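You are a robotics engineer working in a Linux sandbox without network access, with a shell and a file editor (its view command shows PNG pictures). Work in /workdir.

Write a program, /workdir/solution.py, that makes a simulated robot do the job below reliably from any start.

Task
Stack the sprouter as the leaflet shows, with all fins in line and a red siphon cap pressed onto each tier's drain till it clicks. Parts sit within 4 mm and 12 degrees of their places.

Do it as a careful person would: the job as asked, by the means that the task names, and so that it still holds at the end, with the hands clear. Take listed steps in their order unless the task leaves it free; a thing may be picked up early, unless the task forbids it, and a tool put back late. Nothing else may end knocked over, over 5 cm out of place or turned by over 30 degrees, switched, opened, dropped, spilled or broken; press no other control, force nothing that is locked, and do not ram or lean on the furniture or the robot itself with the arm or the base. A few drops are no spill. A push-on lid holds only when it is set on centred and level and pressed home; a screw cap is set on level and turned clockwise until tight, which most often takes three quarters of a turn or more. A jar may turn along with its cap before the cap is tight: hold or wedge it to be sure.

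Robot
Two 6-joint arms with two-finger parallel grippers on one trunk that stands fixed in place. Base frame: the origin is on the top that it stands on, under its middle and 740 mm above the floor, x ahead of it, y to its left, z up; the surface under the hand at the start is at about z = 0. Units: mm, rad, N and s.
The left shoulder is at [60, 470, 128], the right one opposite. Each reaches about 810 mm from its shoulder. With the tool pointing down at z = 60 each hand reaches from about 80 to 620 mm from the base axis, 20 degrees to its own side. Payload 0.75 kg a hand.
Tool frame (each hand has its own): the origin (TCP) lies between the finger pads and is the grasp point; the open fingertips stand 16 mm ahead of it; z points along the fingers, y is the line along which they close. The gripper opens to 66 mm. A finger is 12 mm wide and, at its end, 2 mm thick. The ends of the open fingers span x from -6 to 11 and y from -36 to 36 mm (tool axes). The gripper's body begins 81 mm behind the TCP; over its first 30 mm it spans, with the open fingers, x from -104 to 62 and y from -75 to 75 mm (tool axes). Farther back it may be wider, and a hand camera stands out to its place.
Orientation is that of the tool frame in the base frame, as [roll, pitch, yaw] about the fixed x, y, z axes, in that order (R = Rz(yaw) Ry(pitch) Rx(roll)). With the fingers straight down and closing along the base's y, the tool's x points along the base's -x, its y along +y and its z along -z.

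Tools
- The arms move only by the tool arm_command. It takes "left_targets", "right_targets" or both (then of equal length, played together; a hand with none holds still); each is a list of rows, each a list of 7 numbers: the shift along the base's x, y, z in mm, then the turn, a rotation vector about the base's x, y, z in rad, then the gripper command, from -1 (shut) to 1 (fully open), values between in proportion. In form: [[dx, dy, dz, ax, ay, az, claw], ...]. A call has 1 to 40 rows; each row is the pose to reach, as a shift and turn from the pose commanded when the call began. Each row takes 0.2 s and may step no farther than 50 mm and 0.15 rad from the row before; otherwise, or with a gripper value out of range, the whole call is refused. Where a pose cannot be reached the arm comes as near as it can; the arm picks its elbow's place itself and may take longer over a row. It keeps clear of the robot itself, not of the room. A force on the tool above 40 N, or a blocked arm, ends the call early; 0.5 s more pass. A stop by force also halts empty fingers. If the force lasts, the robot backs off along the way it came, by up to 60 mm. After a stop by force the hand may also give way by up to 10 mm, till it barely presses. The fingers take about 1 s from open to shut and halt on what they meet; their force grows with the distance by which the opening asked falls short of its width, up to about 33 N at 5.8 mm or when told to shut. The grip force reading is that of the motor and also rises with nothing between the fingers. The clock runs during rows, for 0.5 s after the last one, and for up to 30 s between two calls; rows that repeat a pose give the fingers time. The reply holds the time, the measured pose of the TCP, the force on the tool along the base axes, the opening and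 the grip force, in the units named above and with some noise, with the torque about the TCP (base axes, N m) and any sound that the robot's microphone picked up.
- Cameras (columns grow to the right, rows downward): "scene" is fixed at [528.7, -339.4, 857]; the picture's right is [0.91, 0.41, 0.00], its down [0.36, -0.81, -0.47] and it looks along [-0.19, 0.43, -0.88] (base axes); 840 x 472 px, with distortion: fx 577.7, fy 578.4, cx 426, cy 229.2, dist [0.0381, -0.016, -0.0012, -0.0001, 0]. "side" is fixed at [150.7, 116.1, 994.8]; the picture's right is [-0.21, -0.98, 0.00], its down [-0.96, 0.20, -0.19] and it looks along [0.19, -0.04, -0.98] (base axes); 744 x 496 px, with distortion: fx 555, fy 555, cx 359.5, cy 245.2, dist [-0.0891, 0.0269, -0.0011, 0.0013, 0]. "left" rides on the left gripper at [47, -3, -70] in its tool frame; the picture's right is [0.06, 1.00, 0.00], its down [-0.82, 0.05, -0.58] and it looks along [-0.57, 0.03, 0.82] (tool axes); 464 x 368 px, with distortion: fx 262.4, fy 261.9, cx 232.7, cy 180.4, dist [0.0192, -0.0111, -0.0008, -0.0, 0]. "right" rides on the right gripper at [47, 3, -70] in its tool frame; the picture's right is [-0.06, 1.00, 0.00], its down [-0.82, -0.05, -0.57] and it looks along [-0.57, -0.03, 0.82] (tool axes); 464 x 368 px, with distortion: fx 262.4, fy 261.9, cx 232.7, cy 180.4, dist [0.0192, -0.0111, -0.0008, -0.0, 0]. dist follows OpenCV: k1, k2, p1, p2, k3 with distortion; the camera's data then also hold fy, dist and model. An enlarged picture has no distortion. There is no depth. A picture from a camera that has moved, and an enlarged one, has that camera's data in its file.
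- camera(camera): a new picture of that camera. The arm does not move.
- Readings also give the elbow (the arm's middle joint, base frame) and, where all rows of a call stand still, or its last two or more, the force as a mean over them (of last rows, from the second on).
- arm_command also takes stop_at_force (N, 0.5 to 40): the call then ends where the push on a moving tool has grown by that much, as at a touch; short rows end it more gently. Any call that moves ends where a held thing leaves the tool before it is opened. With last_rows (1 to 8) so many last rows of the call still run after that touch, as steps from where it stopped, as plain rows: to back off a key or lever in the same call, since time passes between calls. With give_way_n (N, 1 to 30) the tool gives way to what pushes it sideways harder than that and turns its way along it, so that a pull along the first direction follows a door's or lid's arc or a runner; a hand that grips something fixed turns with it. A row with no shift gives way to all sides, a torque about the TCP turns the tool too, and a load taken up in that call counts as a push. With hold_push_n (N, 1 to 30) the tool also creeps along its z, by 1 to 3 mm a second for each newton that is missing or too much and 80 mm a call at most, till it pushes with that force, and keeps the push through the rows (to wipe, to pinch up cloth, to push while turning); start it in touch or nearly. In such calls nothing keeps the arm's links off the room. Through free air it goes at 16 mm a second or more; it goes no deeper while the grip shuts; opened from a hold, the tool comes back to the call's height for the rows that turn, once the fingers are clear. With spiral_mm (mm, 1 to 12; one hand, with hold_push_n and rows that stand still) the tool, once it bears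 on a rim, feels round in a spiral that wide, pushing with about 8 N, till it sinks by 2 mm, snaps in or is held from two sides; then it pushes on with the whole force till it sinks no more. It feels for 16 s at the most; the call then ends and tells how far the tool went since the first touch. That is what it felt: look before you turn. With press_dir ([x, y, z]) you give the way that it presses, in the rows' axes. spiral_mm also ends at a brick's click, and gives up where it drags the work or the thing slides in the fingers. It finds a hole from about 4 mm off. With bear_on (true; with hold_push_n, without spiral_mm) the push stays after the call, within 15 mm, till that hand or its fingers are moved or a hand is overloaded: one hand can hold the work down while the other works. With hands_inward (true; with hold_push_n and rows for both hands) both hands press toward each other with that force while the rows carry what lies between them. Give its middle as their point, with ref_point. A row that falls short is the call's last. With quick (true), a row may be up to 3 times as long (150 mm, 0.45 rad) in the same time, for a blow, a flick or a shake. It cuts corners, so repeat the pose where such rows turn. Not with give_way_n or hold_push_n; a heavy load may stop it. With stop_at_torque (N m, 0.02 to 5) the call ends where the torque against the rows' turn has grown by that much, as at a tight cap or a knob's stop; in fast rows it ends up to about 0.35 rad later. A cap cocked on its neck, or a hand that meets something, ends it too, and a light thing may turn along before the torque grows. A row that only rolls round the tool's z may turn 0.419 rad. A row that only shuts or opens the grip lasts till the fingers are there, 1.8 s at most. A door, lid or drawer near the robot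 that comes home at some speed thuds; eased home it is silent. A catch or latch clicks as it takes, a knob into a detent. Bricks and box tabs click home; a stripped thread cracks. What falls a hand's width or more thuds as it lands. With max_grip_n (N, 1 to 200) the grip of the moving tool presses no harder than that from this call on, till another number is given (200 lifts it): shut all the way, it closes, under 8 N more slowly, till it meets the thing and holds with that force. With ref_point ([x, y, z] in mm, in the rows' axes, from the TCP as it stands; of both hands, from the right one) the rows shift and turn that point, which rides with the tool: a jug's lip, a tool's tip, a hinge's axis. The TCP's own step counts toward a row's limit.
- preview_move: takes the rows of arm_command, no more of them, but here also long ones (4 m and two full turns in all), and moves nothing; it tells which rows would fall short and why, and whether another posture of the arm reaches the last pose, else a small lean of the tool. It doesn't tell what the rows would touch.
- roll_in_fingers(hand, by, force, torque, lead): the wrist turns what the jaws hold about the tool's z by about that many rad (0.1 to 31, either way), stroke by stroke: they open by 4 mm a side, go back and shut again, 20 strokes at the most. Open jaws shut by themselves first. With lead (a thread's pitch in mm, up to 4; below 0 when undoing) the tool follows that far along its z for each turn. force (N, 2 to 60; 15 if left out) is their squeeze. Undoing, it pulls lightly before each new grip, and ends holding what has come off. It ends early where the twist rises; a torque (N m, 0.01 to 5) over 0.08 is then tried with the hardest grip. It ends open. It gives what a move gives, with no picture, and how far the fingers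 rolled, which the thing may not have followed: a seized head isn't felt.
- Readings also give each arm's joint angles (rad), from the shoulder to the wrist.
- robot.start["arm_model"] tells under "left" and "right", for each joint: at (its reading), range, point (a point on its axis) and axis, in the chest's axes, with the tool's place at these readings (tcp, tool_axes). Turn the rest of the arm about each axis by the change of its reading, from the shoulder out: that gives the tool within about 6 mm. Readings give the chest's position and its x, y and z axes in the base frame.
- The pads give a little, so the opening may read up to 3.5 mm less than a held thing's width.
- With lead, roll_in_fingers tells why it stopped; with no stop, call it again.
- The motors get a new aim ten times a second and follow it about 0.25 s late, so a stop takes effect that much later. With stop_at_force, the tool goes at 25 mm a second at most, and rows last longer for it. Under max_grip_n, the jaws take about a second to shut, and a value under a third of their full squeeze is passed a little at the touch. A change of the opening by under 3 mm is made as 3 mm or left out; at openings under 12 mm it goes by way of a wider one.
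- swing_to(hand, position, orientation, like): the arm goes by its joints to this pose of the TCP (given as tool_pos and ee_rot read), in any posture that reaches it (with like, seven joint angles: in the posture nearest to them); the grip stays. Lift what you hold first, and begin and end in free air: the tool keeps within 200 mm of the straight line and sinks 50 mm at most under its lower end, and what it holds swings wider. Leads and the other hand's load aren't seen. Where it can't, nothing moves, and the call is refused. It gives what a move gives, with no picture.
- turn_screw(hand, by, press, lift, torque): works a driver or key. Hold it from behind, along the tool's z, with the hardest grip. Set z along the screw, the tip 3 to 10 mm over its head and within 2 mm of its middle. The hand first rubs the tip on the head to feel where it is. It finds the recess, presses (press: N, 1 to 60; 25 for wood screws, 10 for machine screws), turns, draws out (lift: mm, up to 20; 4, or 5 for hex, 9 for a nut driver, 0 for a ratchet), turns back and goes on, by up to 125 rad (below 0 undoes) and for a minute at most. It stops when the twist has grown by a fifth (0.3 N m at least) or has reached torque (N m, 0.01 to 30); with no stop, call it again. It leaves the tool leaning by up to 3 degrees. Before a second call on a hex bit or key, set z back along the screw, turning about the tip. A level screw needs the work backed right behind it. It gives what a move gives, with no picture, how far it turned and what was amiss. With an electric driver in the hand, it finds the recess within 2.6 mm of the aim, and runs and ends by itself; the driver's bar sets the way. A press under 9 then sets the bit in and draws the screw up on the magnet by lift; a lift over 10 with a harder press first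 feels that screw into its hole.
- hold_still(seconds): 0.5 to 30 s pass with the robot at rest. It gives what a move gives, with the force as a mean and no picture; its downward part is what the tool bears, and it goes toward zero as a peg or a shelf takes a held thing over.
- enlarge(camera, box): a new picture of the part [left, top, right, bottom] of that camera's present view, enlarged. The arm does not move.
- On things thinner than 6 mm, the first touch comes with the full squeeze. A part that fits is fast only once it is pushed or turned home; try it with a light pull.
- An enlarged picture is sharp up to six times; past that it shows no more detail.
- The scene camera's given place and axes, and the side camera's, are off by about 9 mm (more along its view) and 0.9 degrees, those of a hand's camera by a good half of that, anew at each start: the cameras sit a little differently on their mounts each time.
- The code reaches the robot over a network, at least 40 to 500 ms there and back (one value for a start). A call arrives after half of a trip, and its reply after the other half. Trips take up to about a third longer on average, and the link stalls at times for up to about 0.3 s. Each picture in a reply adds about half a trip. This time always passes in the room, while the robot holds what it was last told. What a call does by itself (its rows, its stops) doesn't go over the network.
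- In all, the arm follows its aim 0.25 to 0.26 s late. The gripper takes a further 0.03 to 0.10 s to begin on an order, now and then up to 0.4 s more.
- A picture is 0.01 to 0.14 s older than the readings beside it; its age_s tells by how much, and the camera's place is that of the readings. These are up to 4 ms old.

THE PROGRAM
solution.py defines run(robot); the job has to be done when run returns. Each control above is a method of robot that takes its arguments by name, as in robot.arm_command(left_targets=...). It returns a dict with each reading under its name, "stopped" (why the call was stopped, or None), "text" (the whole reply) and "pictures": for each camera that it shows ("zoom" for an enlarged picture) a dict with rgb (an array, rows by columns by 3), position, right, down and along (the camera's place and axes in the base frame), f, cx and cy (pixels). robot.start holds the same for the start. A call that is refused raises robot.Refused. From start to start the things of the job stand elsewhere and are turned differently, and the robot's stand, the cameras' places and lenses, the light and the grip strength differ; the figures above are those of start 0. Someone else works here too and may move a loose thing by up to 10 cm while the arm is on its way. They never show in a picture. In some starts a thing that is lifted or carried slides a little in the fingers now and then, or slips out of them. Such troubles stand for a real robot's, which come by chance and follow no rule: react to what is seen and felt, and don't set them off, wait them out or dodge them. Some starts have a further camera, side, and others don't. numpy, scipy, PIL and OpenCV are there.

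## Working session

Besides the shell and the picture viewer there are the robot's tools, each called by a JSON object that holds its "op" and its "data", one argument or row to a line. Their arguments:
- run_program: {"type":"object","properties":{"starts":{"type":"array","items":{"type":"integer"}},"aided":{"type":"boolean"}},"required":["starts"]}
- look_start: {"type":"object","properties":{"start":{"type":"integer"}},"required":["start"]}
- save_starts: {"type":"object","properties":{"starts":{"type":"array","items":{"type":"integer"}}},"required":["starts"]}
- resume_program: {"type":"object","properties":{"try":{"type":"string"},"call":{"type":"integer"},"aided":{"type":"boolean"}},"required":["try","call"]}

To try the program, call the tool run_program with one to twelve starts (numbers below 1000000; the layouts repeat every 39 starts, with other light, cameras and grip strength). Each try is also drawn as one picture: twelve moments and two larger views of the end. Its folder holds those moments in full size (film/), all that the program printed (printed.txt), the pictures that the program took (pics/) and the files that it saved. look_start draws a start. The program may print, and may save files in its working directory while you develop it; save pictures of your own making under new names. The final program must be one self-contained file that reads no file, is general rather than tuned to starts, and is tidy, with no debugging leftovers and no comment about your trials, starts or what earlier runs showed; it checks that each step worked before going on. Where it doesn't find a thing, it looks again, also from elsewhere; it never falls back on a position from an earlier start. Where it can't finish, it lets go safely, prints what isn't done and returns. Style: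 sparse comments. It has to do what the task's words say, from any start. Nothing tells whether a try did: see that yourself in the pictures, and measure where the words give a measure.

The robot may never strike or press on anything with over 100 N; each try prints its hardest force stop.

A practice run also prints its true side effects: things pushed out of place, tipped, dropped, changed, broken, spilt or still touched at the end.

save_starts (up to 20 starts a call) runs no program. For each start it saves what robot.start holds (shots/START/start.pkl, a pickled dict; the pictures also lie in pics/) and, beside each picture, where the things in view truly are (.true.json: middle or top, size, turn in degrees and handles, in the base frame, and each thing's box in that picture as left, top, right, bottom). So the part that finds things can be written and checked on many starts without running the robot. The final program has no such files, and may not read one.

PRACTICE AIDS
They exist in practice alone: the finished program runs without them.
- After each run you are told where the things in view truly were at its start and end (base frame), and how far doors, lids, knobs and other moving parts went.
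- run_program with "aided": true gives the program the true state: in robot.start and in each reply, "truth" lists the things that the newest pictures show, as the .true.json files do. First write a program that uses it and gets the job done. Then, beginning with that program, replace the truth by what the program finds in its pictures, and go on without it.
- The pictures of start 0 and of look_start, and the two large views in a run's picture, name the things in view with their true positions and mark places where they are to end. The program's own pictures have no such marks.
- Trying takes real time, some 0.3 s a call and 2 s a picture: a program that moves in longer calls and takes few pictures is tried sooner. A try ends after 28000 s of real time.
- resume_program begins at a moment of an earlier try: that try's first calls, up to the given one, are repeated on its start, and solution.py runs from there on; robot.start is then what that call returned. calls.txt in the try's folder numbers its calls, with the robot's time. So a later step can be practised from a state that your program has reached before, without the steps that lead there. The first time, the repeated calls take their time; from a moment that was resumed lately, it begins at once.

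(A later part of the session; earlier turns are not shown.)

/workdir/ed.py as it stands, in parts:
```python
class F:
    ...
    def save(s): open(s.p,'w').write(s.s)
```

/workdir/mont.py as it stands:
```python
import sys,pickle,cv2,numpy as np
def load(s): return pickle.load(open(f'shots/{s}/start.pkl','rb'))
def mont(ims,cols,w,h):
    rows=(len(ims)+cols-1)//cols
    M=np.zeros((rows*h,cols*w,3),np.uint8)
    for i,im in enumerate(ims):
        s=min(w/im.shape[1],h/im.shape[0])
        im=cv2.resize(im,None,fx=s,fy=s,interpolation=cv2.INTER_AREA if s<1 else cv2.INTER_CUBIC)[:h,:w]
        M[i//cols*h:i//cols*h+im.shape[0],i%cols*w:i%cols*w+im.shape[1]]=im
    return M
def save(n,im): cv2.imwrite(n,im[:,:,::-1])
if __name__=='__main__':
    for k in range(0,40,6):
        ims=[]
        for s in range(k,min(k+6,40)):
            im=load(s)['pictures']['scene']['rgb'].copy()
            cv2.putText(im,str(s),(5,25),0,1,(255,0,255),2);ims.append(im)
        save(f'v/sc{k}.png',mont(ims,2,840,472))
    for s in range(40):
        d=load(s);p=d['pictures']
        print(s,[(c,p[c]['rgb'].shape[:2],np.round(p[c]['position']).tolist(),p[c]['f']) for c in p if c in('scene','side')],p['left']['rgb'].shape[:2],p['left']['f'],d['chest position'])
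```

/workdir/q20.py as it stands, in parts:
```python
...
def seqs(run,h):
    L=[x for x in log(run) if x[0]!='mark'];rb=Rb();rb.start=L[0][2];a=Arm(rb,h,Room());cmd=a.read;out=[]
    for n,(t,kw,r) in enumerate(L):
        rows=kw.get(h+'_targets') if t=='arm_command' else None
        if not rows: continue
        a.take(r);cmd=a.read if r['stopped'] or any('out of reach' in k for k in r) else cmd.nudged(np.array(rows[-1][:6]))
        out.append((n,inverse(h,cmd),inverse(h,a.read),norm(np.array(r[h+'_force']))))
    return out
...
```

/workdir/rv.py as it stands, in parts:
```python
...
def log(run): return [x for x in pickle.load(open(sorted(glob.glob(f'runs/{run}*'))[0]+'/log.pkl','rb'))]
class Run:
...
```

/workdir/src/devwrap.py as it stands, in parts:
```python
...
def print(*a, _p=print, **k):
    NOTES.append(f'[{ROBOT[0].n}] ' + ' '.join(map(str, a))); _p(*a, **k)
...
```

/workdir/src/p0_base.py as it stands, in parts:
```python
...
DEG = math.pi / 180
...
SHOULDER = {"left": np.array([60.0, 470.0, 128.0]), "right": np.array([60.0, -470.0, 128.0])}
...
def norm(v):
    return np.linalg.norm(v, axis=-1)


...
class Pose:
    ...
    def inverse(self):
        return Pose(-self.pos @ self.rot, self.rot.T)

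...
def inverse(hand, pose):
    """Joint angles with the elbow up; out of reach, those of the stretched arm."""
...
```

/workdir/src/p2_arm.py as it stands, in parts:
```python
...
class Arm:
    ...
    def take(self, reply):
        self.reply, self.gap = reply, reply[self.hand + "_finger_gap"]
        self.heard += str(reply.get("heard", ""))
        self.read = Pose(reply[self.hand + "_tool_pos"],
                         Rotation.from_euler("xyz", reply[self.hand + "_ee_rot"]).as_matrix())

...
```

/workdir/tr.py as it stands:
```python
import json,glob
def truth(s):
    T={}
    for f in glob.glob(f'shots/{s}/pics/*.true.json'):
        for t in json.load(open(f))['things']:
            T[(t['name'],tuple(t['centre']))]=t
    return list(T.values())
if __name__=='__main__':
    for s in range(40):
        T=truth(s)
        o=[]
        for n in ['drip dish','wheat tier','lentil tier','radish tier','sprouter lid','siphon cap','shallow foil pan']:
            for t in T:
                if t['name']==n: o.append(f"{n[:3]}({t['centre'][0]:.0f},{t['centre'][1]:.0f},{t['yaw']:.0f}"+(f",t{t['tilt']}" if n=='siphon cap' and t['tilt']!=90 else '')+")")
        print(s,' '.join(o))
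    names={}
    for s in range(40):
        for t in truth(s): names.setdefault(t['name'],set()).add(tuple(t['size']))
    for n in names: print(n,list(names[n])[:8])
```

```bash
cd /workdir && cat src/p6_job.py src/devwrap.py; cat sm.py rv.py ed.py
```

```text
# ---------------------------------------------------------------- the job

Load = collections.namedtuple("Load", "name arm grasp home")


class Job(Scout):
    def __init__(self, robot):
        super().__init__(robot)
        self.load, self.hard_presses, self.twist = None, 0, 0.0
        self.steps = [(step, name) for name in PARTS[1:] for step in (self.stack, self.cap)][:-1]

    def is_held(self, arm, grasp):
        return max(grasp.width - 4, 0.8) < arm.gap < grasp.width + 1.5

    def pick(self, name, move):
        arm, grasp = self.use(move.arm), move.grasp
        note("plan", name, arm.hand, move.cost, flat(move.start @ grasp.tool), flat(move.goal))  #D
        arm.opening = grasp.gap
        arm.approach(move.start @ grasp.tool, 42)
        start = self.confirm(arm, name, move.start)
        hold = start @ grasp.tool
        arm.settle(hold.shifted(14 * UP), 1.5)
        arm.settle(hold, 0.9)
        arm.grip(0)
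        note("gripped", name, arm.gap, err(arm, hold))  #D
        if not self.is_held(arm, grasp):
            arm.grip(grasp.gap)
            raise Trouble(f"the {name} is not in the fingers")
        centred = arm.pose @ Pose([0, arm.pose.local(hold.pos)[1], 0])
        grasp = grasp._replace(tool=start.inverse() @ centred)
        self.load = Load(name, arm, grasp, start if on_table(start) else move.goal)
        arm.hold(name, grasp.tool.inverse())
        del self.things[name]

    def carry(self, goal):
        """Takes the load to a little above a pose."""
        name, arm, grasp, _ = self.load
        if name in PARTS:
            poses = carry_path(name, arm.pose @ grasp.tool.inverse(), goal, grasp.tool)
            arm.slide(poses[0], stride=15)
            spy(self, arm, name)  #D
            arm.slide(*poses[1:])
        else:
            arm.withdraw()
            spy(self, arm, name)  #D
            arm.approach(goal @ grasp.tool, 25 if on_table(goal) else 46)
        spy(self, arm, name)  #D
        if not self.is_held(arm, grasp):
            raise Trouble(f"the {name} has slipped")

    def peek(self):
        """Looks past the held tier at the stack; how far that is from where it was measured."""
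        name, arm, grasp, _ = self.load
        view, held, top = arm.look(), arm.pose @ grasp.tool.inverse(), self.stacked[-1]
        for shape in (body_shape(name), FIN_SHAPE):
            view.hide(np.r_[held.apply(shape), held.apply(shape) - 25 * UP], 4)
        seen, fit = fit_pose(view, top_shapes(top), self.things[top], [1.2, 1.2, 0, 0, 0, 0], 2.5)
        note("peek", top, seen.pos - self.things[top].pos, fit)  #D
        mark("peek", name=name, top=top, held=(held.pos, held.rot), pose=(self.things[top].pos, self.things[top].rot), n=self.robot.n)  #D
        if fit < 0.35:
            raise Trouble("the stack has moved")
        return seen.pos - self.things[top].pos

    def lower(self, goal, start):
        """Lowers the load onto a pose; how far above it the load came to rest."""
        arm, tool = self.load.arm, goal @ self.load.grasp.tool
        arm.settle(tool.shifted(start * UP), 2.0 if on_table(goal) else 0.7)
        height = arm.lower(tool)
        note("lowered", self.load.name, height, err(arm, tool))  #D
        return height

    def release(self, pose):
        name, arm, grasp, _ = self.load
        arm.grip(grasp.gap)
        arm.load, self.load, self.things[name] = None, None, pose
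        arm.withdraw()

    def put_down(self, goal):
        """A part may have slid down in the fingers, so its way down is felt from well above."""
        name, arm, grasp, _ = self.load
        self.carry(goal)
        if name in TIERS and not on_table(goal):
            goal = goal.shifted(self.peek())
            arm.slide((goal @ grasp.tool).shifted(headway(name) * UP))
        if self.lower(goal, headway(name) - 12 if name in PARTS else 12) > headway(name) - 20:
            raise Trouble(f"something is under the {name}")
        self.release(goal)

    def recover(self):
        """Puts down whatever is still held, where it came from if that can be done, and gets the hands clear."""
        out = [arm for arm in self.arms if not arm.parked]
        for attempt in range(5):
            with contextlib.suppress(Trouble):
                for arm in out:
                    arm.send([arm.aim] * 2)
                if not self.load:
                    for arm in out:
                        arm.withdraw()
                    return
                name, arm, grasp, home = self.load
                if self.is_held(arm, grasp) and attempt < 3:
                    return self.put_down(home)
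                here, rest = arm.pose @ grasp.tool.inverse(), 0.0 if name in PARTS else CAP_RADIUS
                if self.is_held(arm, grasp) and attempt < 4:
                    arm.lower(arm.pose.shifted((rest - here.pos[2]) * UP))
                spy(self, arm, name)  #D
                return self.release(level(here, rest))

    def goals_of(self, name):
        """Where a part belongs: on the stack, with its fin or one of its vents over the dish's fin."""
        goal = level(self.things[self.stacked[-1]], nest_height(name))
        return spun(goal, (YAWS[::3] if name == "lid" else YAWS[:1]) - self.twist)

    def stack(self, name):
        """One try at setting a part on the stack; True once it is seen to sit there."""
        below = self.stacked[-1]
        for missing in {name, below} - set(self.things):
            self.search(missing)
        self.inspect_part(self.nearest_arm(self.things[name].pos), name)
        if on_table(self.things[name]):
            move = plan_part(self.arms, name, self.goals_of(name), self.room)
        else:
            move = plan_set_aside(self.arms, name, self.room)
        if move and not on_table(move.goal):
            self.inspect_part(move.arm, below)
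            move = plan_part([move.arm], name, self.goals_of(name), self.room)
        if move is None:
            raise Trouble(f"there is no way to carry the {name}")
        self.pick(name, move)
        self.put_down(move.goal)
        if on_table(move.goal):
            return False
        off = move.goal.inverse() @ self.inspect_part(move.arm, name)
        note("placed", name, flat(off))  #D
        spy(self, move.arm, name)  #D
        twist = wrap(off.yaw, math.pi / 4 if name == "lid" else 2 * math.pi)
        if not rests_at(off, 0) or norm(off.pos) > 8 or abs(twist) > 6 * DEG:
            raise Trouble(f"the {name} does not sit right")
        self.stacked.append(name)
        self.twist = twist
        return True

    def seat_of(self, tier):
        return self.things[tier] @ Pose(drain_of(tier) + (DRAIN_SEAT + CAP_HALF) * UP)

    def cap(self, tier):
        """One move of a cap toward a tier's drain; True once it has clicked home."""
        if not self.caps:
            for view in self.survey(self.things[tier].pos):
                self.list_caps([view], 1)
                if self.caps:
                    break
            else:
                raise Trouble("no cap is to be seen")
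        name = self.caps[0]
        self.inspect_cap(name)
        pose = self.things[name]
        if pose.tilt < 0.4 and norm((pose.pos - self.seat_of(tier).pos)[:2]) < 4:
            return self.push_home(name, tier)
        move = plan_cap(self.arms, name, self.seat_of(tier), self.room)
        if move and not on_table(move.goal):
            self.inspect_part(move.arm, tier)
            move = plan_fitting([move.arm], name, self.seat_of(tier), self.room)
        if move is None:
            self.caps.append(self.caps.pop(0))
            raise Trouble("there is no way to take the cap")
        self.pick(name, move)
        if on_table(move.goal):
            self.put_down(move.goal)
            return False
        return self.fit(move.goal)

    def fit(self, seat):
        name, arm, grasp, _ = self.load
        top = seat.pos + (DRAIN_TOP - DRAIN_SEAT - CAP_HALF) * UP
        self.carry(seat)
        hover, tool = arm.pose, seat @ grasp.tool
        arm.slide(tool @ Pose([-8, 0, 46 / tool.axis[2]]))
        bore = find_bore(arm.zoom(arm.look(), top + 10 * UP, 32), top)
        note("bore", None if bore is None else bore - top)  #D
        if bore is None:
            raise Trouble("the drain is not to be seen")
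        arm.slide(hover)
        seat, arm.heard = seat.shifted(bore - top), ""
        if self.lower(seat, 16) > 5.5 and "snap" not in arm.heard:
            raise Trouble("the cap missed the drain")
        arm.press(grasp.tool.inverse().pos, 34)
        self.release(seat)
        spy(self, arm, name)  #D
        return "snap" in arm.heard and self.use_up(name)

    def push_home(self, name, tier):
        """Presses with shut fingertips on a cap that sits on its drain but has not clicked."""
        seat = level(self.things[name], self.seat_of(tier).pos[2])
        move = next(iter(picks(self.arms, spun(seat), PUSHING_GRASPS, self.room.changed(name))), None)
        if move is None:
            raise Trouble("there is no way to press the cap")
        arm = self.use(move.arm)
        arm.opening = 32
        arm.approach(move.start @ move.grasp.tool, 28)
        tool = self.confirm(arm, name, move.start) @ move.grasp.tool
        arm.grip(0)
        arm.heard = ""
        arm.settle(tool.shifted(8 * UP))
        height = arm.lower(tool)
        note("pushing", height, err(arm, tool))  #D
        if abs(height) < 4:
            arm.press([TIP_MIDDLE, 0, TIP], 46)
            self.hard_presses += 1
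        arm.withdraw()
        spy(self, arm, name)  #D
        if "snap" not in arm.heard and self.hard_presses < 3:
            return False
        if "snap" not in arm.heard:
            print(f"The {tier} tier's cap is pressed as hard as it may be, but no click was heard.")
        return self.use_up(name)

    def use_up(self, cap):
        self.caps.remove(cap)
        del self.things[cap]
        self.hard_presses = 0
        return True

    def work(self):
        self.prepare()
        while self.steps:
            step, name = self.steps[0]
            for _ in range(16):
                try:
                    if step(name):
                        break
                except Trouble as trouble:
                    print(f"Trying again: {trouble}.")
                    for arm in self.arms:
                        arm.shunned.append(arm.joints)
                    self.recover()
            else:
                raise Trouble("a step keeps failing")
            self.steps.pop(0)
            for arm in self.arms:
                arm.shunned.clear()

    def retire(self):
        self.recover()
        for arm in self.arms:
            with contextlib.suppress(Trouble):
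                arm.park()


def run(robot):
    job = Job(robot)
    try:
        job.work()
        print("The sprouter is stacked and all three caps are on.")
    except Trouble as trouble:
        print(f"Stopped, since {trouble}. Not done:", ", ".join(f"{step.__name__} {name}" for step, name in job.steps))
    finally:
        job.retire()


# ---- development only
import pickle, time, traceback
np.set_printoptions(precision=2, suppress=True, linewidth=170)
LOG = []
class Logged:
    def __init__(self, robot):
        self._r = robot; self.start = robot.start; self.Refused = robot.Refused; self.truth = robot.start.get('truth')
        LOG.append(('start', {}, robot.start)); self.n = 0
    def __getattr__(self, name):
        def call(**kw):
            r = getattr(self._r, name)(**kw); self.n += 1
            LOG.append((name, kw, r))
            if r.get('truth') is not None: self.truth = r['truth']
            return r
        return call
def mark(tag, **kw): LOG.append(('mark', dict(kw, tag=tag), {}))
def flat(p): return None if p is None else np.r_[p.pos, p.yaw / DEG, p.tilt / DEG]
def show_truth(robot, *words):
    robot.camera(camera='scene')
    for t in robot.truth or []:
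        if any(w in t['name'] for w in words): print('   T', t['name'], t['centre'], 'yaw', t.get('yaw'), 'tilt', t.get('tilt'), t.get('foot_top_z'))
def err(arm, goal): return np.r_[arm.pose.pos - goal.pos, turn_vector(arm.pose.rot @ goal.rot.T) / DEG]
NOTES = []; ROBOT = [None]
def note(*a):
    NOTES.append(f'[{ROBOT[0].n}] ' + ' '.join(str(np.round(x, 1) if isinstance(x, np.ndarray) else round(float(x), 2) if isinstance(x, (float, np.floating)) else x) for x in a))
def print(*a, _p=print, **k):
    NOTES.append(f'[{ROBOT[0].n}] ' + ' '.join(map(str, a))); _p(*a, **k)
def spy(job, arm, name):
    if job.robot.truth is None: return
    v = arm.look()
    if name not in PARTS and job.load: arm.zoom(v, arm.pose.apply([3, 0, 12]), 25)
    job.robot.camera(camera='scene')
    held = job.load and job.load.grasp.tool.inverse()
    mark('spy', name=name, tool=(arm.pose.pos, arm.pose.rot), held=held and (held.pos, held.rot), hand=arm.hand, gap=arm.gap, offsets=arm.offsets, mount=(arm.mount.pos, arm.mount.rot), given=(arm.given_mount.pos, arm.given_mount.rot))
    word = {'green': 'wheat', 'yellow': 'lentil', 'teal': 'radish', 'lid': 'lid'}.get(name, 'cap'); where = (arm.pose @ held).pos if held else job.things[name].pos
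    T = [t for t in job.robot.truth if word in t['name']]
    if T:
        t = min(T, key=lambda t: norm(np.array(t['centre']) - where)); note('   spy', name, where, 'true', t['centre'], t['yaw'], 'tilt', t['tilt'], t['foot_top_z'], 'gap', arm.gap)
_run = run
def run(robot):
    r = ROBOT[0] = Logged(robot)
    try: _run(r)
    except Exception: traceback.print_exc(file=__import__('sys').stdout)
    finally:
        print('calls', r.n); pickle.dump(LOG, open('log.pkl', 'wb')); open('notes.txt', 'w').write('\n'.join(NOTES) + '\n')
_view_of = Arm.view_of
def view_of(self, picture):
    v = _view_of(self, picture); picture['view'] = (v.pose.pos, v.pose.rot, self.gap, v.tool.pos, v.tool.rot); return v
Arm.view_of = view_of
# one summary per run: retries, largest force, true end state
from rv import *
import re,os
for run in sorted(sum((glob.glob(f'runs/{a}*') for a in sys.argv[1:]),[]),key=lambda r:(r[:8],int(r.split('start')[1]))):
    if not os.path.exists(run+'/log.pkl'): continue
    L=[x for x in pickle.load(open(run+'/log.pkl','rb')) if x[0]!='mark'];N=open(run+'/notes.txt').read().split('\n')
    P={}
    for t,kw,r in L:
        if r.get('truth'): P.update(true_parts(r['truth']))
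    s=''
    if 'dish' in P:
        s=' '.join(f"{n[0]}({norm((P[n].pos-P['dish'].pos)[:2]):.1f},z{P[n].pos[2]-nest_height(n):.0f},{wrap(P[n].yaw-P['dish'].yaw,math.pi/4 if n=='lid' else 2*math.pi)/DEG:.0f}°)" for n in PARTS[1:] if n in P)
    F=max((norm(np.array(r[h+'_force'])),n) for n,(t,kw,r) in enumerate(L) for h in SHOULDER if h+'_force' in r)
    snaps=[re.search(r'press (\d+)',l)[1] for l in N if 'press' in l and 'snap' in l and re.search(r'press (\d+)',l)]
    print(run[5:],s,f'F{F[0]:.0f}@{F[1]}','snap',','.join(snaps),'picks',sum('gripped' in l for l in N))
    for l in N:
        m=re.search(r'lowered (\w+)( \d+)? (-?[\d.]+) ',l)
        if re.search('Trying|Stopped|moved|no rim|found|no click|pushing|no spot|bore None',l) or (m and abs(float(m[3]))>5): print('     ',l[:130])
# replay helpers: calibrated views from a run's log
from lib import *
class Rb: pass
def log(run): return [x for x in pickle.load(open(sorted(glob.glob(f'runs/{run}*'))[0]+'/log.pkl','rb'))]
class Run:
    def __init__(s,run):
        A=log(run);s.name=run;s.L=[x for x in A if x[0]!='mark'];rb=Rb();rb.start=s.L[0][2];s.arms={h:Arm(rb,h,Room()) for h in SHOULDER};s.cal=set()
        for t,kw,r in A:
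            if t=='mark' and kw['tag']=='spy':
                a=s.arms[kw['hand']];a.offsets=kw['offsets'];a.mount=Pose(*kw['mount']);a.given_mount=Pose(*kw['given']);s.cal.add(kw['hand'])
        s.notes=open(sorted(glob.glob(f'runs/{run}*'))[0]+'/notes.txt').read().split('\n')
    def view(s,n):
        while not s.L[n][2].get('pictures'):n-=1
        t,kw,r=s.L[n];a=s.arms[kw['camera']]
        k=n
        while kw['camera']+'_finger_gap' not in s.L[k][2]:k-=1
        a.take(s.L[k][2]);v=a.view_of(next(iter(r['pictures'].values())));v.hand=kw['camera'];return v
    def truth(s,n,word):
        for k in [*range(n,0,-1),*range(n,len(s.L))]:
            T=[t for t in s.L[k][2].get('truth') or [] if word in t['name']]
            if T:return T
    def find(s,word):
        import re
        for l in s.notes:
            if word in l: yield int(l[1:l.index(']')]),[float(x) for x in re.findall(r'-?\d+\.?\d*',l[l.index(word)+len(word):])]
class F:
    def __init__(s,p): s.p='/workdir/src/'+p; s.s=open(s.p).read()
    def rep(s,a,b):
        assert s.s.count(a)==1,(s.s.count(a),a); s.s=s.s.replace(a,b); return s
    def span(s,a,b,new):
        assert s.s.count(a)==1,(s.s.count(a),a); i=s.s.index(a); j=s.s.index(b,i+1) if b else len(s.s); s.s=s.s[:i]+new+s.s[j:]; return s
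    def save(s): open(s.p,'w').write(s.s)
```

```bash
cd /workdir && cat lib.py q13.py; python3 sm.py 018 019 | cut -c1-150; ls runs
```

```text
import glob,pickle,time,json,sys
for _f in sorted(glob.glob('/workdir/src/p[0-9]*.py')): exec(compile(open(_f).read(),_f,'exec'))
def note(*a): pass
def flat(p): return None if p is None else np.r_[p.pos, p.yaw / DEG, p.tilt / DEG]
from mont import load,mont,save
from tr import truth
np.set_printoptions(precision=2,suppress=True,linewidth=170)
NAME={'drip dish':('dish',(0,-11),-90),'wheat tier':('green',(0,-11),-90),'lentil tier':('yellow',(-6.5,0),150),'radish tier':('teal',(6.5,0),30),'sprouter lid':('lid',(0,0),0)}
def true_parts(T):
    o={}
    for t in T:
        if t['name'] in NAME:
            n,off,fin=NAME[t['name']];a=t['yaw']*DEG
            o[n]=upright(np.r_[t['centre'][:2],t['foot_top_z'][0]]-rot_z(a)@np.r_[off,0],a+fin*DEG)
    return o
def draw(view,things,scale=1):
    im=cv2.resize(np.clip(view.rgb*(.6+.4*view.open[...,None]),0,255).astype(np.uint8),None,fx=scale,fy=scale)
    for shapes,pose in things:
        for pts,pix,nr,c in outline(view,shapes,pose,90):
            for u,v in pix: cv2.circle(im,(int(round((u+.5)*scale-.5)),int(round((v+.5)*scale-.5))),1,(255,0,255) if c!='red' else (0,255,255),-1)
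    return im
from rv import *
import re
for run in sys.argv[1:]:
    R=Run(run);P={};ev={}
    for l in R.notes:
        m=re.match(r'\[(\d+)\] (placed \w+ .*|plan (green|yellow|teal|lid) .*)',l)
        if m: ev[int(m[1])+(2 if 'placed' in l else 0)]=m[2]
    print(run);d0=true_parts(R.L[0][2]['truth'])['dish']
    for n,(t,kw,r) in enumerate(R.L):
        if r.get('truth'): P.update(true_parts(r['truth']))
        if n in ev:
            s=' '.join(f"{k[0]}({(P[k].pos-d0.pos)[0]:+.1f},{(P[k].pos-d0.pos)[1]:+.1f},{wrap(P[k].yaw-d0.yaw,math.pi/4 if k=='lid' else 2*math.pi)/DEG:+.0f})" for k in PARTS if k in P and (k=='dish' or P[k].pos[2]>20))
            print(f'  {n:4}',' '.join(ev[n].split()[:2]).ljust(14),s,ev[n][ev[n].index('['):] if 'placed' in ev[n] else '')
018_start0 g(1.7,z0,2°) y(1.8,z0,1°) t(2.8,z0,-2°) l(4.7,z0,3°) F26@377 snap 26,30,22 picks 12
      [279] lowered yellow 23.16 [-1.1  0.4 27.4  0.1  0.2 -0. ]
018_start14 g(0.2,z0,1°) y(1.6,z0,1°) t(2.0,z0,-0°) l(1.7,z0,1°) F26@429 snap 26,26,14 picks 14
      [105] lowered green 5.4 [-0.1 -1.3  5.5  0.6 -0.1  0. ]
      [365] lowered cap 1 9.79 [-0.8 -0.7 11.8 -0.2 -0.   0.3]
      [527] lowered cap 3 6.01 [-2.8 -3.6  4.8 -0.6  0.6  0.2]
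      [578] lowered cap 3 9.91 [-0.5  0.1  7.6 -0.1 -0.2  0.5]
      [692] Trying again: the left arm cannot go straight there.
      [719] Trying again: the left arm cannot go straight there.
018_start18 g(1.0,z0,0°) y(1.0,z0,0°) t(1.4,z0,1°) l(1.0,z0,2°) F26@767 snap 22,14,26 picks 15
      [114] no spot cap 3 None
      [124] spot moved cap 3 [ 265.1 -262.4    9. ]
      [124] Trying again: a cap was not where it had been.
      [166] lowered cap 1 10.32 [-0.1 -2.  10.3 -0.5 -0.1  0.2]
      [218] lowered cap 1 10.48 [ 0.   0.3 13.3  0.  -0.5 -0.2]
019_start1 g(1.2,z0,2°) y(1.5,z0,1°) t(2.7,z0,-0°) l(1.3,z0,3°) F26@582 snap 18,18,26 picks 14
      [100] lowered green 6.55 [-0.9 -1.9  7.  -0.1  0.1  0.3]
      [234] Trying again: the yellow has moved.
      [238] moved yellow [475.9 267.1   0.  112.5   0. ]
019_start5 g(1.3,z0,1°) y(1.4,z0,1°) t(2.6,z0,1°) l(3.8,z0,1°) F26@302 snap 30,26,18 picks 15
      [225] lowered cap 1 10.36 [-0.9  1.4  9.9  0.1  0.1  0. ]
      [225] Trying again: the cap missed the drain.
019_start8 g(1.1,z0,2°) y(2.2,z0,3°) t(2.3,z0,1°) l(1.0,z0,2°) F24@596 snap 18,14,26 picks 13
019_start27 g(1.6,z0,3°) y(2.4,z0,5°) t(3.7,z0,9°) l(3.6,z0,9°) F22@229 snap 22,18,30 picks 16
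      [592] moved lid [495.2 -91.6   0.    0.    0. ]
      [690] Trying again: something is in the way of the right hand.
      [752] Trying again: the lid does not sit right.
019_start28 g(2.0,z0,0°) y(3.3,z0,0°) t(3.8,z0,0°) l(4.0,z0,-5°) F26@659 snap 22,14,30 picks 13
      [64] Trying again: the green has moved.
      [80] Trying again: the green has moved.
      [100] Trying again: the green has moved.
      [117] Trying again: the green has moved.
      [678] Trying again: the lid has moved.
      [685] moved lid [478.1 -15.5  -0.   -0.    0. ]
019_start31 g(1.0,z0,0°) y(2.7,z0,0°) t(3.3,z0,1°) l(3.7,z0,1°) F24@355 snap 18,34,22 picks 11
      [404] lowered teal 5.4 [ 0.5  0.1  5.5 -0.6 -0.5  0.2]
003_start3
004_start0
005_start0
006_start10
006_start28
006_start3
007_start3
008_start10
008_start3
009_start3
010_start3
011_start11
011_start3
012_start3
013_start3
014_start3
015_start2
016_start0
016_start1
016_start14
016_start15
016_start4
016_start5
017_start15
017_start4
018_start0
018_start14
018_start18
019_start1
019_start27
019_start28
019_start31
019_start5
019_start8
```

```bash
cd /workdir && python3 q13.py 018_start0 018_start14 019_start1 019_start5 019_start8 019_start27 019_start28 019_start31 | cut -c1-150
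```

```text
018_start0
    59 plan green     d(+0.0,+0.0,+0) 
   110 placed green   d(+0.0,+0.0,+0) g(+0.9,+0.4,+2) [-1.  -0.5 -0.7  0.2  0.5]
   252 plan yellow    d(+0.0,+0.0,+0) g(-1.0,+1.2,+1) 
   286 placed yellow  d(+0.0,+0.0,+0) g(-1.0,+1.2,+1) y(-1.9,+0.3,+0) [0.5 0.6 0.5 0.2 0.4]
   388 plan teal      d(+0.0,+0.0,+0) g(-1.0,+0.2,+1) y(-1.9,+1.4,+1) 
   440 placed teal    d(+0.0,+0.0,+0) g(-1.0,+1.2,+1) y(-1.9,+1.4,+1) t(-2.7,+2.9,-0) [ 0.5 -1.5  0.2 -1.5  0.4]
   593 plan lid       d(-2.9,+0.4,-3) g(-4.0,+1.8,-1) y(-3.7,+3.1,-2) t(-4.9,+3.3,-5) 
   638 placed lid     d(-2.9,+0.4,-3) g(-4.0,+1.8,-1) y(-3.7,+2.1,-2) t(-4.9,+2.3,-5) l(-6.8,+3.1,+0) [-0.9 -0.8 -0.2  4.   0.7]
018_start14
    58 plan green     d(+0.0,+0.0,+0) 
   115 placed green   d(+0.0,+0.0,+0) g(+0.0,-1.6,+2) [ 0.1  1.1 -0.5  0.2  0.4]
   262 plan yellow    d(+0.0,+0.0,+0) g(+0.0,-0.6,+2) 
   314 placed yellow  d(+0.0,+0.0,+0) g(+0.0,-0.6,+2) y(+0.7,-1.5,+1) [-0.8  0.5  0.2 -0.2  0. ]
   440 plan teal      d(+0.0,-1.0,+0) g(+0.0,-0.6,+2) y(-0.3,-0.5,+1) 
   488 placed teal    d(+0.0,-1.0,+0) g(+0.0,-0.6,+2) y(-0.3,-0.5,+1) t(-0.4,+0.0,+1) [-0.3  0.1 -0.3  0.1  0.3]
   690 plan lid       d(+0.0,-1.0,+0) g(+0.0,-0.8,+1) y(-0.3,+0.5,+1) t(+0.5,+0.9,-0) 
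   704 plan lid       d(+0.0,-1.0,+0) g(+0.0,-0.8,+1) y(-0.3,+0.5,+1) t(+0.5,+0.9,-0) 
   734 plan lid       d(+0.0,-1.0,+0) g(+0.0,-0.8,+1) y(-0.3,+0.5,+1) t(+0.5,+0.9,-0) 
   782 placed lid     d(+0.0,-1.0,+0) g(+0.0,-0.8,+1) y(-0.3,+0.5,+1) t(-0.5,+0.9,-0) l(+1.0,+0.4,+1) [ 0.5  0.  -0.6  1.   0.3]
019_start1
    60 plan green     d(+0.0,+0.0,+0) 
   107 placed green   d(-1.0,-2.2,-1) g(-1.0,-2.8,+1) [ 0.8  2.4 -0.7  0.6  0.4]
   228 plan yellow    d(-1.0,-2.2,-1) g(-2.0,-2.8,+1) 
   245 plan yellow    d(-1.0,-2.2,-1) g(-2.0,-2.8,+1) 
   294 placed yellow  d(-1.0,-2.2,-1) g(-2.0,-2.8,+1) y(-1.4,-2.8,+0) [-0.5  0.2 -0.  -0.6  0.1]
   414 plan teal      d(-1.0,-2.2,-1) g(-2.0,-2.8,+1) y(-2.4,-2.8,+0) 
   455 placed teal    d(-1.0,-2.2,-1) g(-2.0,-2.8,+1) y(-2.4,-2.8,+0) t(-2.4,-3.2,+0) [ 0.1  0.5 -0.4 -0.3  0.2]
   591 plan lid       d(-1.0,-2.2,-1) g(-2.0,-2.8,+1) y(-2.4,-2.8,+0) t(-3.4,-3.3,-1) 
   628 plan lid       d(-1.0,-2.2,-1) g(-2.0,-2.8,+1) y(-2.4,-2.8,+0) t(-3.4,-3.3,-1) 
   663 placed lid     d(-1.0,-2.2,-1) g(-2.0,-2.8,+1) y(-2.4,-2.8,+0) t(-3.4,-3.3,-1) l(-2.0,-3.0,+2) [ 0.2  0.  -1.   2.   0.1]
019_start5
    61 plan green     d(+0.0,+0.0,+0) 
   108 placed green   d(+0.0,+0.0,+0) g(+0.0,-1.8,+1) [-0.2  1.  -0.2  0.3  0.4]
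   313 plan yellow    d(+0.0,+0.0,+0) g(-1.0,-0.8,+1) 
   364 placed yellow  d(+0.0,+0.0,+0) g(-1.0,-0.8,+1) y(-1.0,-1.0,+1) [-0.4  0.5 -0.1 -0.4  0.2]
   506 plan teal      d(+0.0,+0.0,+0) g(-1.0,-0.8,+1) y(-1.0,-1.0,+1) 
   547 placed teal    d(+0.0,+0.0,+0) g(-1.0,-0.8,+1) y(-1.0,-1.0,+1) t(-0.7,-1.5,+1) [ 0.6  0.9 -0.3 -0.2  0.1]
   693 plan lid       d(+0.0,+0.0,+0) g(-1.0,-0.8,+1) y(-1.0,-1.0,+1) t(-1.7,-1.5,+1) 
   735 plan lid       d(+0.0,+0.0,+0) g(-1.0,-0.8,+1) y(-1.0,-1.0,+1) t(-1.7,-1.5,+1) 
   775 placed lid     d(+0.0,+0.0,+0) g(-1.0,-0.8,+1) y(-1.0,-1.0,+1) t(-0.7,-2.5,+1) l(-0.9,-3.7,+1) [ 0.3 -1.7 -0.9  0.   0.4]
019_start8
    58 plan green     d(+0.0,+0.0,+0) 
   109 placed green   d(+0.0,+1.0,+0) g(-1.0,+0.4,+2) [ 0.4 -1.2 -0.  -0.1  0.1]
   245 plan yellow    d(+0.0,+1.0,+0) g(-1.0,+1.4,+2) 
   293 placed yellow  d(+0.0,+1.0,+0) g(-1.0,+1.4,+2) y(-0.5,+1.5,+3) [ 0.2 -1.4 -0.2  0.5  1. ]
   430 plan teal      d(+0.0,+1.0,+0) g(-1.0,+1.4,+2) y(-0.5,+2.5,+3) 
   473 placed teal    d(+0.0,+1.0,+0) g(-1.0,+1.4,+2) y(-0.5,+2.5,+3) t(-1.3,+2.8,+1) [ 0.8 -1.4 -0.4 -0.3  0.2]
   611 plan lid       d(+0.0,+1.0,+0) g(-1.0,+1.4,+2) y(-1.5,+2.5,+3) t(-2.3,+2.8,+1) 
   650 placed lid     d(+0.0,+1.0,+0) g(-1.0,+1.4,+2) y(-1.5,+2.5,+3) t(-1.3,+2.8,+1) l(+0.0,+2.0,+2) [-1.1 -2.5  0.2 -4.   0.3]
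019_start27
    60 plan green     d(+0.0,+0.0,+0) 
   109 placed green   d(-3.0,-2.2,-1) g(-3.0,-2.8,+1) [ 3.2  1.8  0.5 -0.1  0.3]
   240 plan yellow    d(-3.0,-2.2,-1) g(-3.0,-2.8,+1) 
   295 placed yellow  d(-2.0,-2.2,-1) g(-2.0,-2.8,+1) y(-1.7,-4.3,+0) [-1.   1.3  0.1 -4.7  0.2]
   446 plan teal      d(-2.0,-2.2,-1) g(-3.0,-2.6,+2) y(-3.9,-3.1,+3) 
   488 placed teal    d(-2.0,-2.2,-1) g(-3.0,-2.6,+2) y(-3.9,-3.1,+3) t(-3.7,-3.9,+8) [-0.4  0.7 -0.4 -0.2  0.4]
   659 plan lid       d(-2.0,-2.2,-1) g(-3.0,-2.8,+1) y(-3.9,-3.1,+3) t(-3.7,-2.9,+8) 
   716 plan lid       d(-2.0,-2.2,-1) g(-3.0,-2.8,+1) y(-3.9,-3.1,+3) t(-3.7,-2.9,+8) 
   752 placed lid     d(-3.0,-2.2,-1) g(-4.0,-0.6,+2) y(-4.9,-0.1,+3) t(-4.7,+1.1,+8) l(-4.9,+1.9,+7) [ 2.1  2.7  0.9 -6.   0.1]
   759 plan lid       d(-3.0,-2.2,-1) g(-4.0,-0.6,+2) y(-4.9,-0.1,+3) t(-4.7,+1.1,+8) l(-4.9,+1.9,+7) 
   793 plan lid       d(-3.0,-2.2,-1) g(-3.0,-0.6,+2) y(-4.0,+0.0,+4) t(-4.7,+1.1,+8) 
   828 placed lid     d(-3.0,-2.2,-1) g(-3.0,-0.6,+2) y(-4.0,+0.0,+4) t(-4.7,+1.1,+8) l(-4.9,+0.9,+8) [-1.  -1.1 -0.8 -0.   0.4]
019_start28
    60 plan green     d(+0.0,+0.0,+0) 
    75 plan green     d(+0.0,+0.0,+0) 
    91 plan green     d(+0.0,+0.0,+0) 
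   111 plan green     d(+0.0,+0.0,+0) 
   128 plan green     d(+0.0,+0.0,+0) 
   171 placed green   d(+0.0,+0.0,+0) g(+0.0,-1.0,+0) [-0.2  1.8  0.1 -0.2  0.3]
   304 plan yellow    d(+0.0,+0.0,+0) g(-1.0,+1.0,+0) 
   349 placed yellow  d(+0.0,+0.0,+0) g(+0.0,+2.0,+0) y(+0.6,+2.2,+0) [-1.2 -0.8 -0.2  0.7  0.1]
   493 plan teal      d(+0.0,+0.0,+0) g(+0.0,+2.0,+0) y(+0.6,+2.2,+0) 
   533 placed teal    d(+0.0,+0.0,+0) g(+0.0,+2.0,+0) y(+0.6,+2.2,+0) t(+1.6,+2.8,+0) [-0.9 -0.3 -0.  -0.5  0.2]
   675 plan lid       d(+0.0,+0.0,+0) g(+0.0,+2.0,+0) y(+0.6,+3.2,+0) t(+0.6,+3.8,+0) 
   693 plan lid       d(+0.0,+0.0,+0) g(+0.0,+2.0,+0) y(+0.6,+3.2,+0) t(+0.6,+3.8,+0) 
   734 placed lid     d(+0.0,+0.0,+0) g(+0.0,+2.0,+0) y(+0.6,+3.2,+0) t(+0.6,+3.8,+0) l(+0.0,+4.0,-5) [ 0.4 -0.3 -0.8 -5.   0.2]
019_start31
    61 plan green     d(+0.0,+0.0,+0) 
   106 placed green   d(-0.0,+0.2,+1) g(+0.0,-1.0,+0) [-0.4  0.1 -0.5 -0.8  0.5]
   199 plan yellow    d(-0.0,+0.2,+1) g(+0.0,+0.0,+0) 
   238 placed yellow  d(-0.0,-0.8,+1) g(-1.0,+0.2,+1) y(-1.7,+1.8,+1) [ 0.9 -2.6  0.  -0.3  0.6]
   366 plan teal      d(-1.0,+1.2,+1) g(-2.0,+2.2,+1) y(-1.7,+2.8,+1) 
   411 placed teal    d(-0.0,+1.2,+1) g(-1.0,+2.2,+1) y(-1.7,+3.8,+1) t(-1.9,+4.4,+2) [ 0.6 -2.5 -0.9  0.6  1.1]
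   507 plan lid       d(-1.0,+1.2,+1) g(-1.0,+2.2,+1) y(-1.7,+3.8,+1) t(-2.9,+4.4,+2) 
   537 placed lid     d(-1.0,+1.2,+1) g(-1.0,+2.2,+1) y(-1.7,+3.8,+1) t(-1.9,+4.4,+2) l(-0.9,+4.9,+2) [ 0.9  0.6 -1.   1.   0.1]
```

```bash
cd /workdir && cat q21.py q20.py; python3 q21.py 019_start27 right 676 692 | cut -c1-170
```

```text
from q20 import *
Q=seqs(sys.argv[1],sys.argv[2])
for p,c in zip(Q,Q[1:]):
    if int(sys.argv[3])<=c[0]<=int(sys.argv[4]): print(c[0],'dcmd',(c[1]-p[1])/DEG,'dq',(c[2]-p[2])/DEG,'cmd-q',(c[1]-c[2])/DEG)
from rv import *
def seqs(run,h):
    L=[x for x in log(run) if x[0]!='mark'];rb=Rb();rb.start=L[0][2];a=Arm(rb,h,Room());cmd=a.read;out=[]
    for n,(t,kw,r) in enumerate(L):
        rows=kw.get(h+'_targets') if t=='arm_command' else None
        if not rows: continue
        a.take(r);cmd=a.read if r['stopped'] or any('out of reach' in k for k in r) else cmd.nudged(np.array(rows[-1][:6]))
        out.append((n,inverse(h,cmd),inverse(h,a.read),norm(np.array(r[h+'_force']))))
    return out
if __name__=='__main__':
  for run in sys.argv[1:]:
    for h in SHOULDER:
        Q=seqs(run,h);B=[[] for _ in range(6)]
        for j in range(6):
            last=None
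            for p,c in zip(Q,Q[1:]):
                mv=(c[2]-p[2])/DEG
                if np.abs(mv).max()>3: last=None;continue
                if abs(mv[j])>.25:
                    s=np.sign(mv[j]);d=(c[1]-c[2])[j]/DEG
                    if last and last[0]!=s: B[j].append((s*(d-last[1])/2,c[2][1]/DEG))
                    last=(s,d)
        B=[np.array(b).reshape(-1,2) for b in B]
        print(run,h[0],np.array([np.median(b[:,0]) if len(b) else 0 for b in B]),[len(b) for b in B],'j2 by posture',np.array([np.median(B[1][m,0]) if m.any() else 0 for m in (B[1][:,1]<5,(B[1][:,1]>=5)&(B[1][:,1]<25),B[1][:,1]>=25)]))
676 dcmd [0. 0. 0. 0. 0. 0.] dq [ 0.01 -0.04 -0.   -0.57 -0.13  0.22] cmd-q [-0.25 -1.46  0.47  2.66 -1.92 -2.66]
677 dcmd [ 0.02 -5.1  -5.72 -4.81  9.65  6.75] dq [-0.02 -4.48 -5.89 -3.58 10.12  5.17] cmd-q [-0.2  -2.07  0.64  1.43 -2.39 -1.08]
680 dcmd [ 31.82   6.6  -29.85 -11.6   18.69  24.99] dq [ 31.59   6.86 -32.95 -10.73  20.46  24.71] cmd-q [ 0.03 -2.33  3.73  0.55 -4.16 -0.79]
681 dcmd [0. 0. 0. 0. 0. 0.] dq [ 0.06  0.01 -0.07 -0.19 -0.02  0.11] cmd-q [-0.03 -2.34  3.8   0.74 -4.14 -0.9 ]
684 dcmd [ 0.06 -2.54  5.42  1.3  -3.35 -1.65] dq [-0.02 -1.03  4.9   0.73 -3.13 -1.11] cmd-q [ 0.05 -3.85  4.33  1.32 -4.36 -1.44]
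685 dcmd [ 0.1  -0.45  0.34  0.31 -0.45 -0.12] dq [ 0.04 -0.71  0.99  0.65 -0.93 -0.25] cmd-q [ 0.11 -3.59  3.68  0.98 -3.88 -1.31]
686 dcmd [ 0.06  1.41 -1.07 -0.55  0.4   0.5 ] dq [ 0.04 -0.16 -0.22 -0.1   0.2  -0.06] cmd-q [ 0.13 -2.02  2.83  0.53 -3.68 -0.75]
687 dcmd [ 0.01  0.34 -0.3  -0.27  0.22  0.2 ] dq [ 0.2   0.26 -0.61 -0.77  0.44  0.32] cmd-q [-0.06 -1.93  3.14  1.02 -3.9  -0.87]
688 dcmd [-0.65  0.12  0.96  0.7  -0.23 -0.51] dq [-0.03  0.24  0.5   0.88 -0.25 -0.09] cmd-q [-0.67 -2.05  3.6   0.85 -3.88 -1.29]
689 dcmd [-0.16 -1.34 -1.14 -0.51  0.1  -0.03] dq [-0.15  0.04 -1.66 -0.66  0.79  0.04] cmd-q [-0.69 -3.44  4.13  1.   -4.58 -1.35]
690 dcmd [ 0.   -0.1   1.99  0.45 -0.63 -0.07] dq [ 0.02 -0.1   2.88  0.23 -1.78  0.02] cmd-q [-0.7  -3.43  3.24  1.21 -3.43 -1.45]
691 dcmd [0. 0. 0. 0. 0. 0.] dq [-0.03 -0.11  0.15  0.07 -0.14 -0.06] cmd-q [-0.67 -3.32  3.08  1.14 -3.29 -1.39]
692 dcmd [-0.02  1.96 -5.84 -0.48  4.33  1.33] dq [-0.01  1.   -6.28 -0.21  4.78  0.77] cmd-q [-0.68 -2.36  3.53  0.87 -3.73 -0.82]
```

```bash
cd /workdir && cat > q22.py <<'E'
from rv import *
R=Run(sys.argv[1]);h=sys.argv[2];a=R.arms[h]
for n in range(int(sys.argv[3]),int(sys.argv[4])+1):
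    t,kw,r=R.L[n]
    if t!='arm_command' or h+'_targets' not in kw: continue
    a.take(r);J=np.array(r[h+'_joint angles'])[[0,1,3,4,5,6]];q=inverse(h,a.read)
    print(n,len(kw[h+'_targets']),np.array(kw[h+'_targets'][-1][:3]),'J',J/DEG,'ik-J',(q-J)/DEG)
E
python3 q22.py 019_start27 right 677 692 | cut -c1-170; python3 - <<'E'
import pickle
L=pickle.load(open('/workdir/runs/019_start27/log.pkl','rb'));L=[x for x in L if x[0]!='mark']
print(L[688][2]['text'][:900]); print(list(L[688][2]))
E
```

```text
677 9 [-0.08 -1.72 71.7 ] J [ 34.61  31.4   73.8   21.03  54.09 129.32] ik-J [ 0.02 -0.06 -0.05 -0.1   0.23  0.07]
680 18 [-225.11  203.45   95.32] J [ 66.18  38.27  40.62  10.2   74.83 154.01] ik-J [ 0.04 -0.08  0.18 -0.   -0.05  0.08]
681 3 [0. 0. 0.] J [ 66.18  38.39  40.51  10.08  74.83 154.13] ik-J [ 0.1  -0.18  0.22 -0.08 -0.07  0.08]
684 4 [-5.99 -3.75 -3.67] J [ 66.29  37.3   45.49  10.71  71.62 153.09] ik-J [-0.04 -0.12  0.14  0.02  0.01 -0.  ]
685 2 [-1.8   0.59  3.46] J [ 66.29  36.61  46.52  11.4   70.7  152.81] ik-J [ 0.01 -0.15  0.09 -0.01  0.    0.03]
686 2 [ 2.2   2.67 -8.74] J [ 66.29  36.38  46.29  11.29  70.82 152.81] ik-J [ 0.05 -0.08  0.1   0.    0.09 -0.02]
687 2 [ 0.8   0.21 -2.14] J [ 66.52  36.73  45.72  10.6   71.28 152.98] ik-J [ 0.02 -0.16  0.06 -0.08  0.07  0.13]
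688 2 [ 3.93 -2.96 -7.07] J [ 66.52  36.9   46.18  11.29  71.1  152.98] ik-J [-0.02 -0.09  0.11  0.11 -0.01  0.03]
689 2 [ 3.3  -0.73 21.7 ] J [ 66.41  36.9   44.69  10.77  71.68 152.98] ik-J [-0.05 -0.05 -0.07 -0.03  0.2   0.07]
690 4 [ -2.32  -2.13 -11.35] J [ 66.41  36.73  47.61  11.12  69.9  152.98] ik-J [-0.03  0.02 -0.11 -0.14  0.2   0.09]
691 2 [0. 0. 0.] J [ 66.29  36.73  47.61  11.12  69.9  152.92] ik-J [ 0.05 -0.09  0.04 -0.07  0.07  0.09]
692 5 [ 1.77  2.4  11.55] J [ 66.29  37.7   41.42  10.89  74.6  153.72] ik-J [ 0.04 -0.06 -0.06 -0.05  0.15  0.06]
t: 1202.0
left_tool_pos: [246.9, 463.0, 263.1]
left_ee_rot: [-3.072, -0.035, -3.112]
left_force: [-0.1, 0.5, 1.1]
left_torque: [-0.01, -0.02, 0.03]
left_finger_gap: 65.9
left_grip_force: 0.1
left_joint angles: [-0.038, -0.539, 0.0, 1.955, 0.072, 1.761, 0.003]
left_elbow: [-43.1, 465.9, 416.0]
right_tool_pos: [269.8, 106.3, 192.2]
right_ee_rot: [3.119, -0.491, 1.616]
right_force: [-1.4, -4.0, -1.3]
right_torque: [-0.05, -0.05, -0.08]
right_finger_gap: 22.4
right_grip_force: 33.1
right_joint angles: [1.161, 0.644, 0.0, 0.806, 0.197, 1.241, 2.67]
right_elbow: [151.0, -261.0, 332.0]
right joints allow a turn about the tool's z of: [0.349, -5.585]
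chest position: [-0.1, -0.1, 128.1]
chest axes: [[1.0, 0.0, 0.0], [0.0, 1.0, 0.0], [0.0, 0.0, 1.0]]
['stopped', 'text', 't', 'left_tool_pos', 'left_ee_rot', 'left_force', 'left_torque', 'left_finger_gap', 'left_grip_force', 'left_joint angles', 'left_elbow', 'right_tool_pos', 'right_ee_rot', 'right_force', 'right_torque', 'right_finger_gap', 'right_grip_force', 'right_joint angles', 'right_elbow', "right joints allow a turn about the tool's z of", 'chest position', 'chest axes', 'truth', 'pictures']
```

```bash
cd /workdir && cat > q23.py <<'E'
from q20 import *
D=[]
for run in [r[5:] for r in sorted(glob.glob('runs/01[89]*'))]:
    L=[x for x in log(run) if x[0]!='mark']
    for h in SHOULDER:
        Q=seqs(run,h)
        for p,c in zip(Q,Q[1:]):
            rows=np.array(L[c[0]][1][h+'_targets'])
            D.append(np.r_[(c[1]-p[1])/DEG,(c[2]-p[2])/DEG,c[2]/DEG,len(rows),norm(rows[-1,:3]),c[3],h=='left',(c[1]-c[2])/DEG])
D=np.array(D);np.save('/tmp/D.npy',D)
dc,dq,q,n,sh,F=D[:,:6],D[:,6:12],D[:,12:18],D[:,18],D[:,19],D[:,20]
for lo,hi in ((30,55),(55,70),(70,90),(90,110),(110,170)):
    for a,b in ((0,.01),(.01,6),(6,15),(15,40)):
        m=(q[:,2]>lo)&(q[:,2]<=hi)&(sh>=a)&(sh<b)&(np.abs(dc).max(1)<8)&(F<12)
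        if m.sum()>3: print(lo,hi,a,b,m.sum(),'res sd',(dq-dc)[m].std(0),'gain5',np.round((dq[m,4]@dc[m,4])/(dc[m,4]@dc[m,4]+1e-9),2),'c35',np.round(np.corrcoef((dq-dc)[m,2],(dq-dc)[m,4])[0,1],2),'off',D[m,22:].mean(0)[[1,2,4]])
E
python3 q23.py | cut -c1-160
```

```text
30 55 0 0.01 26 res sd [0.04 0.08 0.16 0.12 0.2  0.18] gain5 0.0 c35 -0.83 off [-0.67  0.42 -0.95]
30 55 0.01 6 37 res sd [0.16 0.3  0.41 0.17 0.25 0.31] gain5 1.05 c35 -0.65 off [-0.26 -0.41 -0.31]
30 55 6 15 65 res sd [0.29 0.64 0.68 0.19 0.37 0.32] gain5 1.18 c35 -0.56 off [-0.73 -0.46 -0.41]
30 55 15 40 51 res sd [0.31 0.78 0.64 0.2  0.41 0.36] gain5 0.98 c35 -0.73 off [ 0.14 -0.48 -0.2 ]
55 70 0 0.01 63 res sd [0.03 0.09 0.19 0.18 0.21 0.1 ] gain5 0.0 c35 -0.56 off [-0.34 -0.19 -0.76]
55 70 0.01 6 162 res sd [0.23 0.3  0.4  0.17 0.26 0.27] gain5 0.94 c35 -0.63 off [-0.55  0.47 -1.25]
55 70 6 15 169 res sd [0.29 0.72 0.67 0.21 0.33 0.31] gain5 0.94 c35 -0.46 off [-0.62 -0.16 -0.68]
55 70 15 40 106 res sd [0.3  0.91 0.69 0.22 0.37 0.43] gain5 1.01 c35 -0.67 off [-0.26  0.22 -0.98]
70 90 0 0.01 108 res sd [0.06 0.08 0.14 0.17 0.19 0.14] gain5 0.0 c35 -0.57 off [-0.06 -0.08 -0.64]
70 90 0.01 6 517 res sd [0.22 0.28 0.36 0.19 0.28 0.29] gain5 0.92 c35 -0.52 off [ 0.01  0.19 -0.78]
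70 90 6 15 314 res sd [0.33 0.72 0.62 0.2  0.28 0.35] gain5 0.9 c35 -0.39 off [-0.26 -0.05 -0.79]
70 90 15 40 187 res sd [0.28 0.99 0.71 0.24 0.32 0.41] gain5 0.98 c35 -0.31 off [ 0.06  0.09 -0.68]
90 110 0 0.01 57 res sd [0.05 0.1  0.12 0.18 0.17 0.14] gain5 0.0 c35 -0.64 off [ 0.09  0.06 -0.91]
90 110 0.01 6 259 res sd [0.24 0.25 0.33 0.2  0.21 0.33] gain5 0.92 c35 -0.39 off [ 0.33 -0.01 -0.77]
90 110 6 15 159 res sd [0.34 0.72 0.64 0.21 0.24 0.36] gain5 1.0 c35 -0.2 off [-0.04 -0.22 -0.81]
90 110 15 40 75 res sd [0.33 0.94 0.69 0.25 0.25 0.39] gain5 1.0 c35 -0.16 off [ 0.17  0.26 -1.08]
110 170 0 0.01 69 res sd [0.07 0.09 0.1  0.13 0.18 0.13] gain5 0.0 c35 -0.61 off [ 0.03  0.79 -1.14]
110 170 0.01 6 85 res sd [0.28 0.45 0.37 0.3  0.25 0.4 ] gain5 0.9 c35 -0.44 off [ 0.42  0.41 -1.3 ]
110 170 6 15 109 res sd [0.34 0.5  0.59 0.24 0.26 0.39] gain5 1.0 c35 -0.32 off [ 0.47  0.08 -1.07]
110 170 15 40 53 res sd [0.28 0.41 0.43 0.25 0.29 0.42] gain5 1.0 c35 -0.51 off [ 0.65  0.52 -1.18]
```

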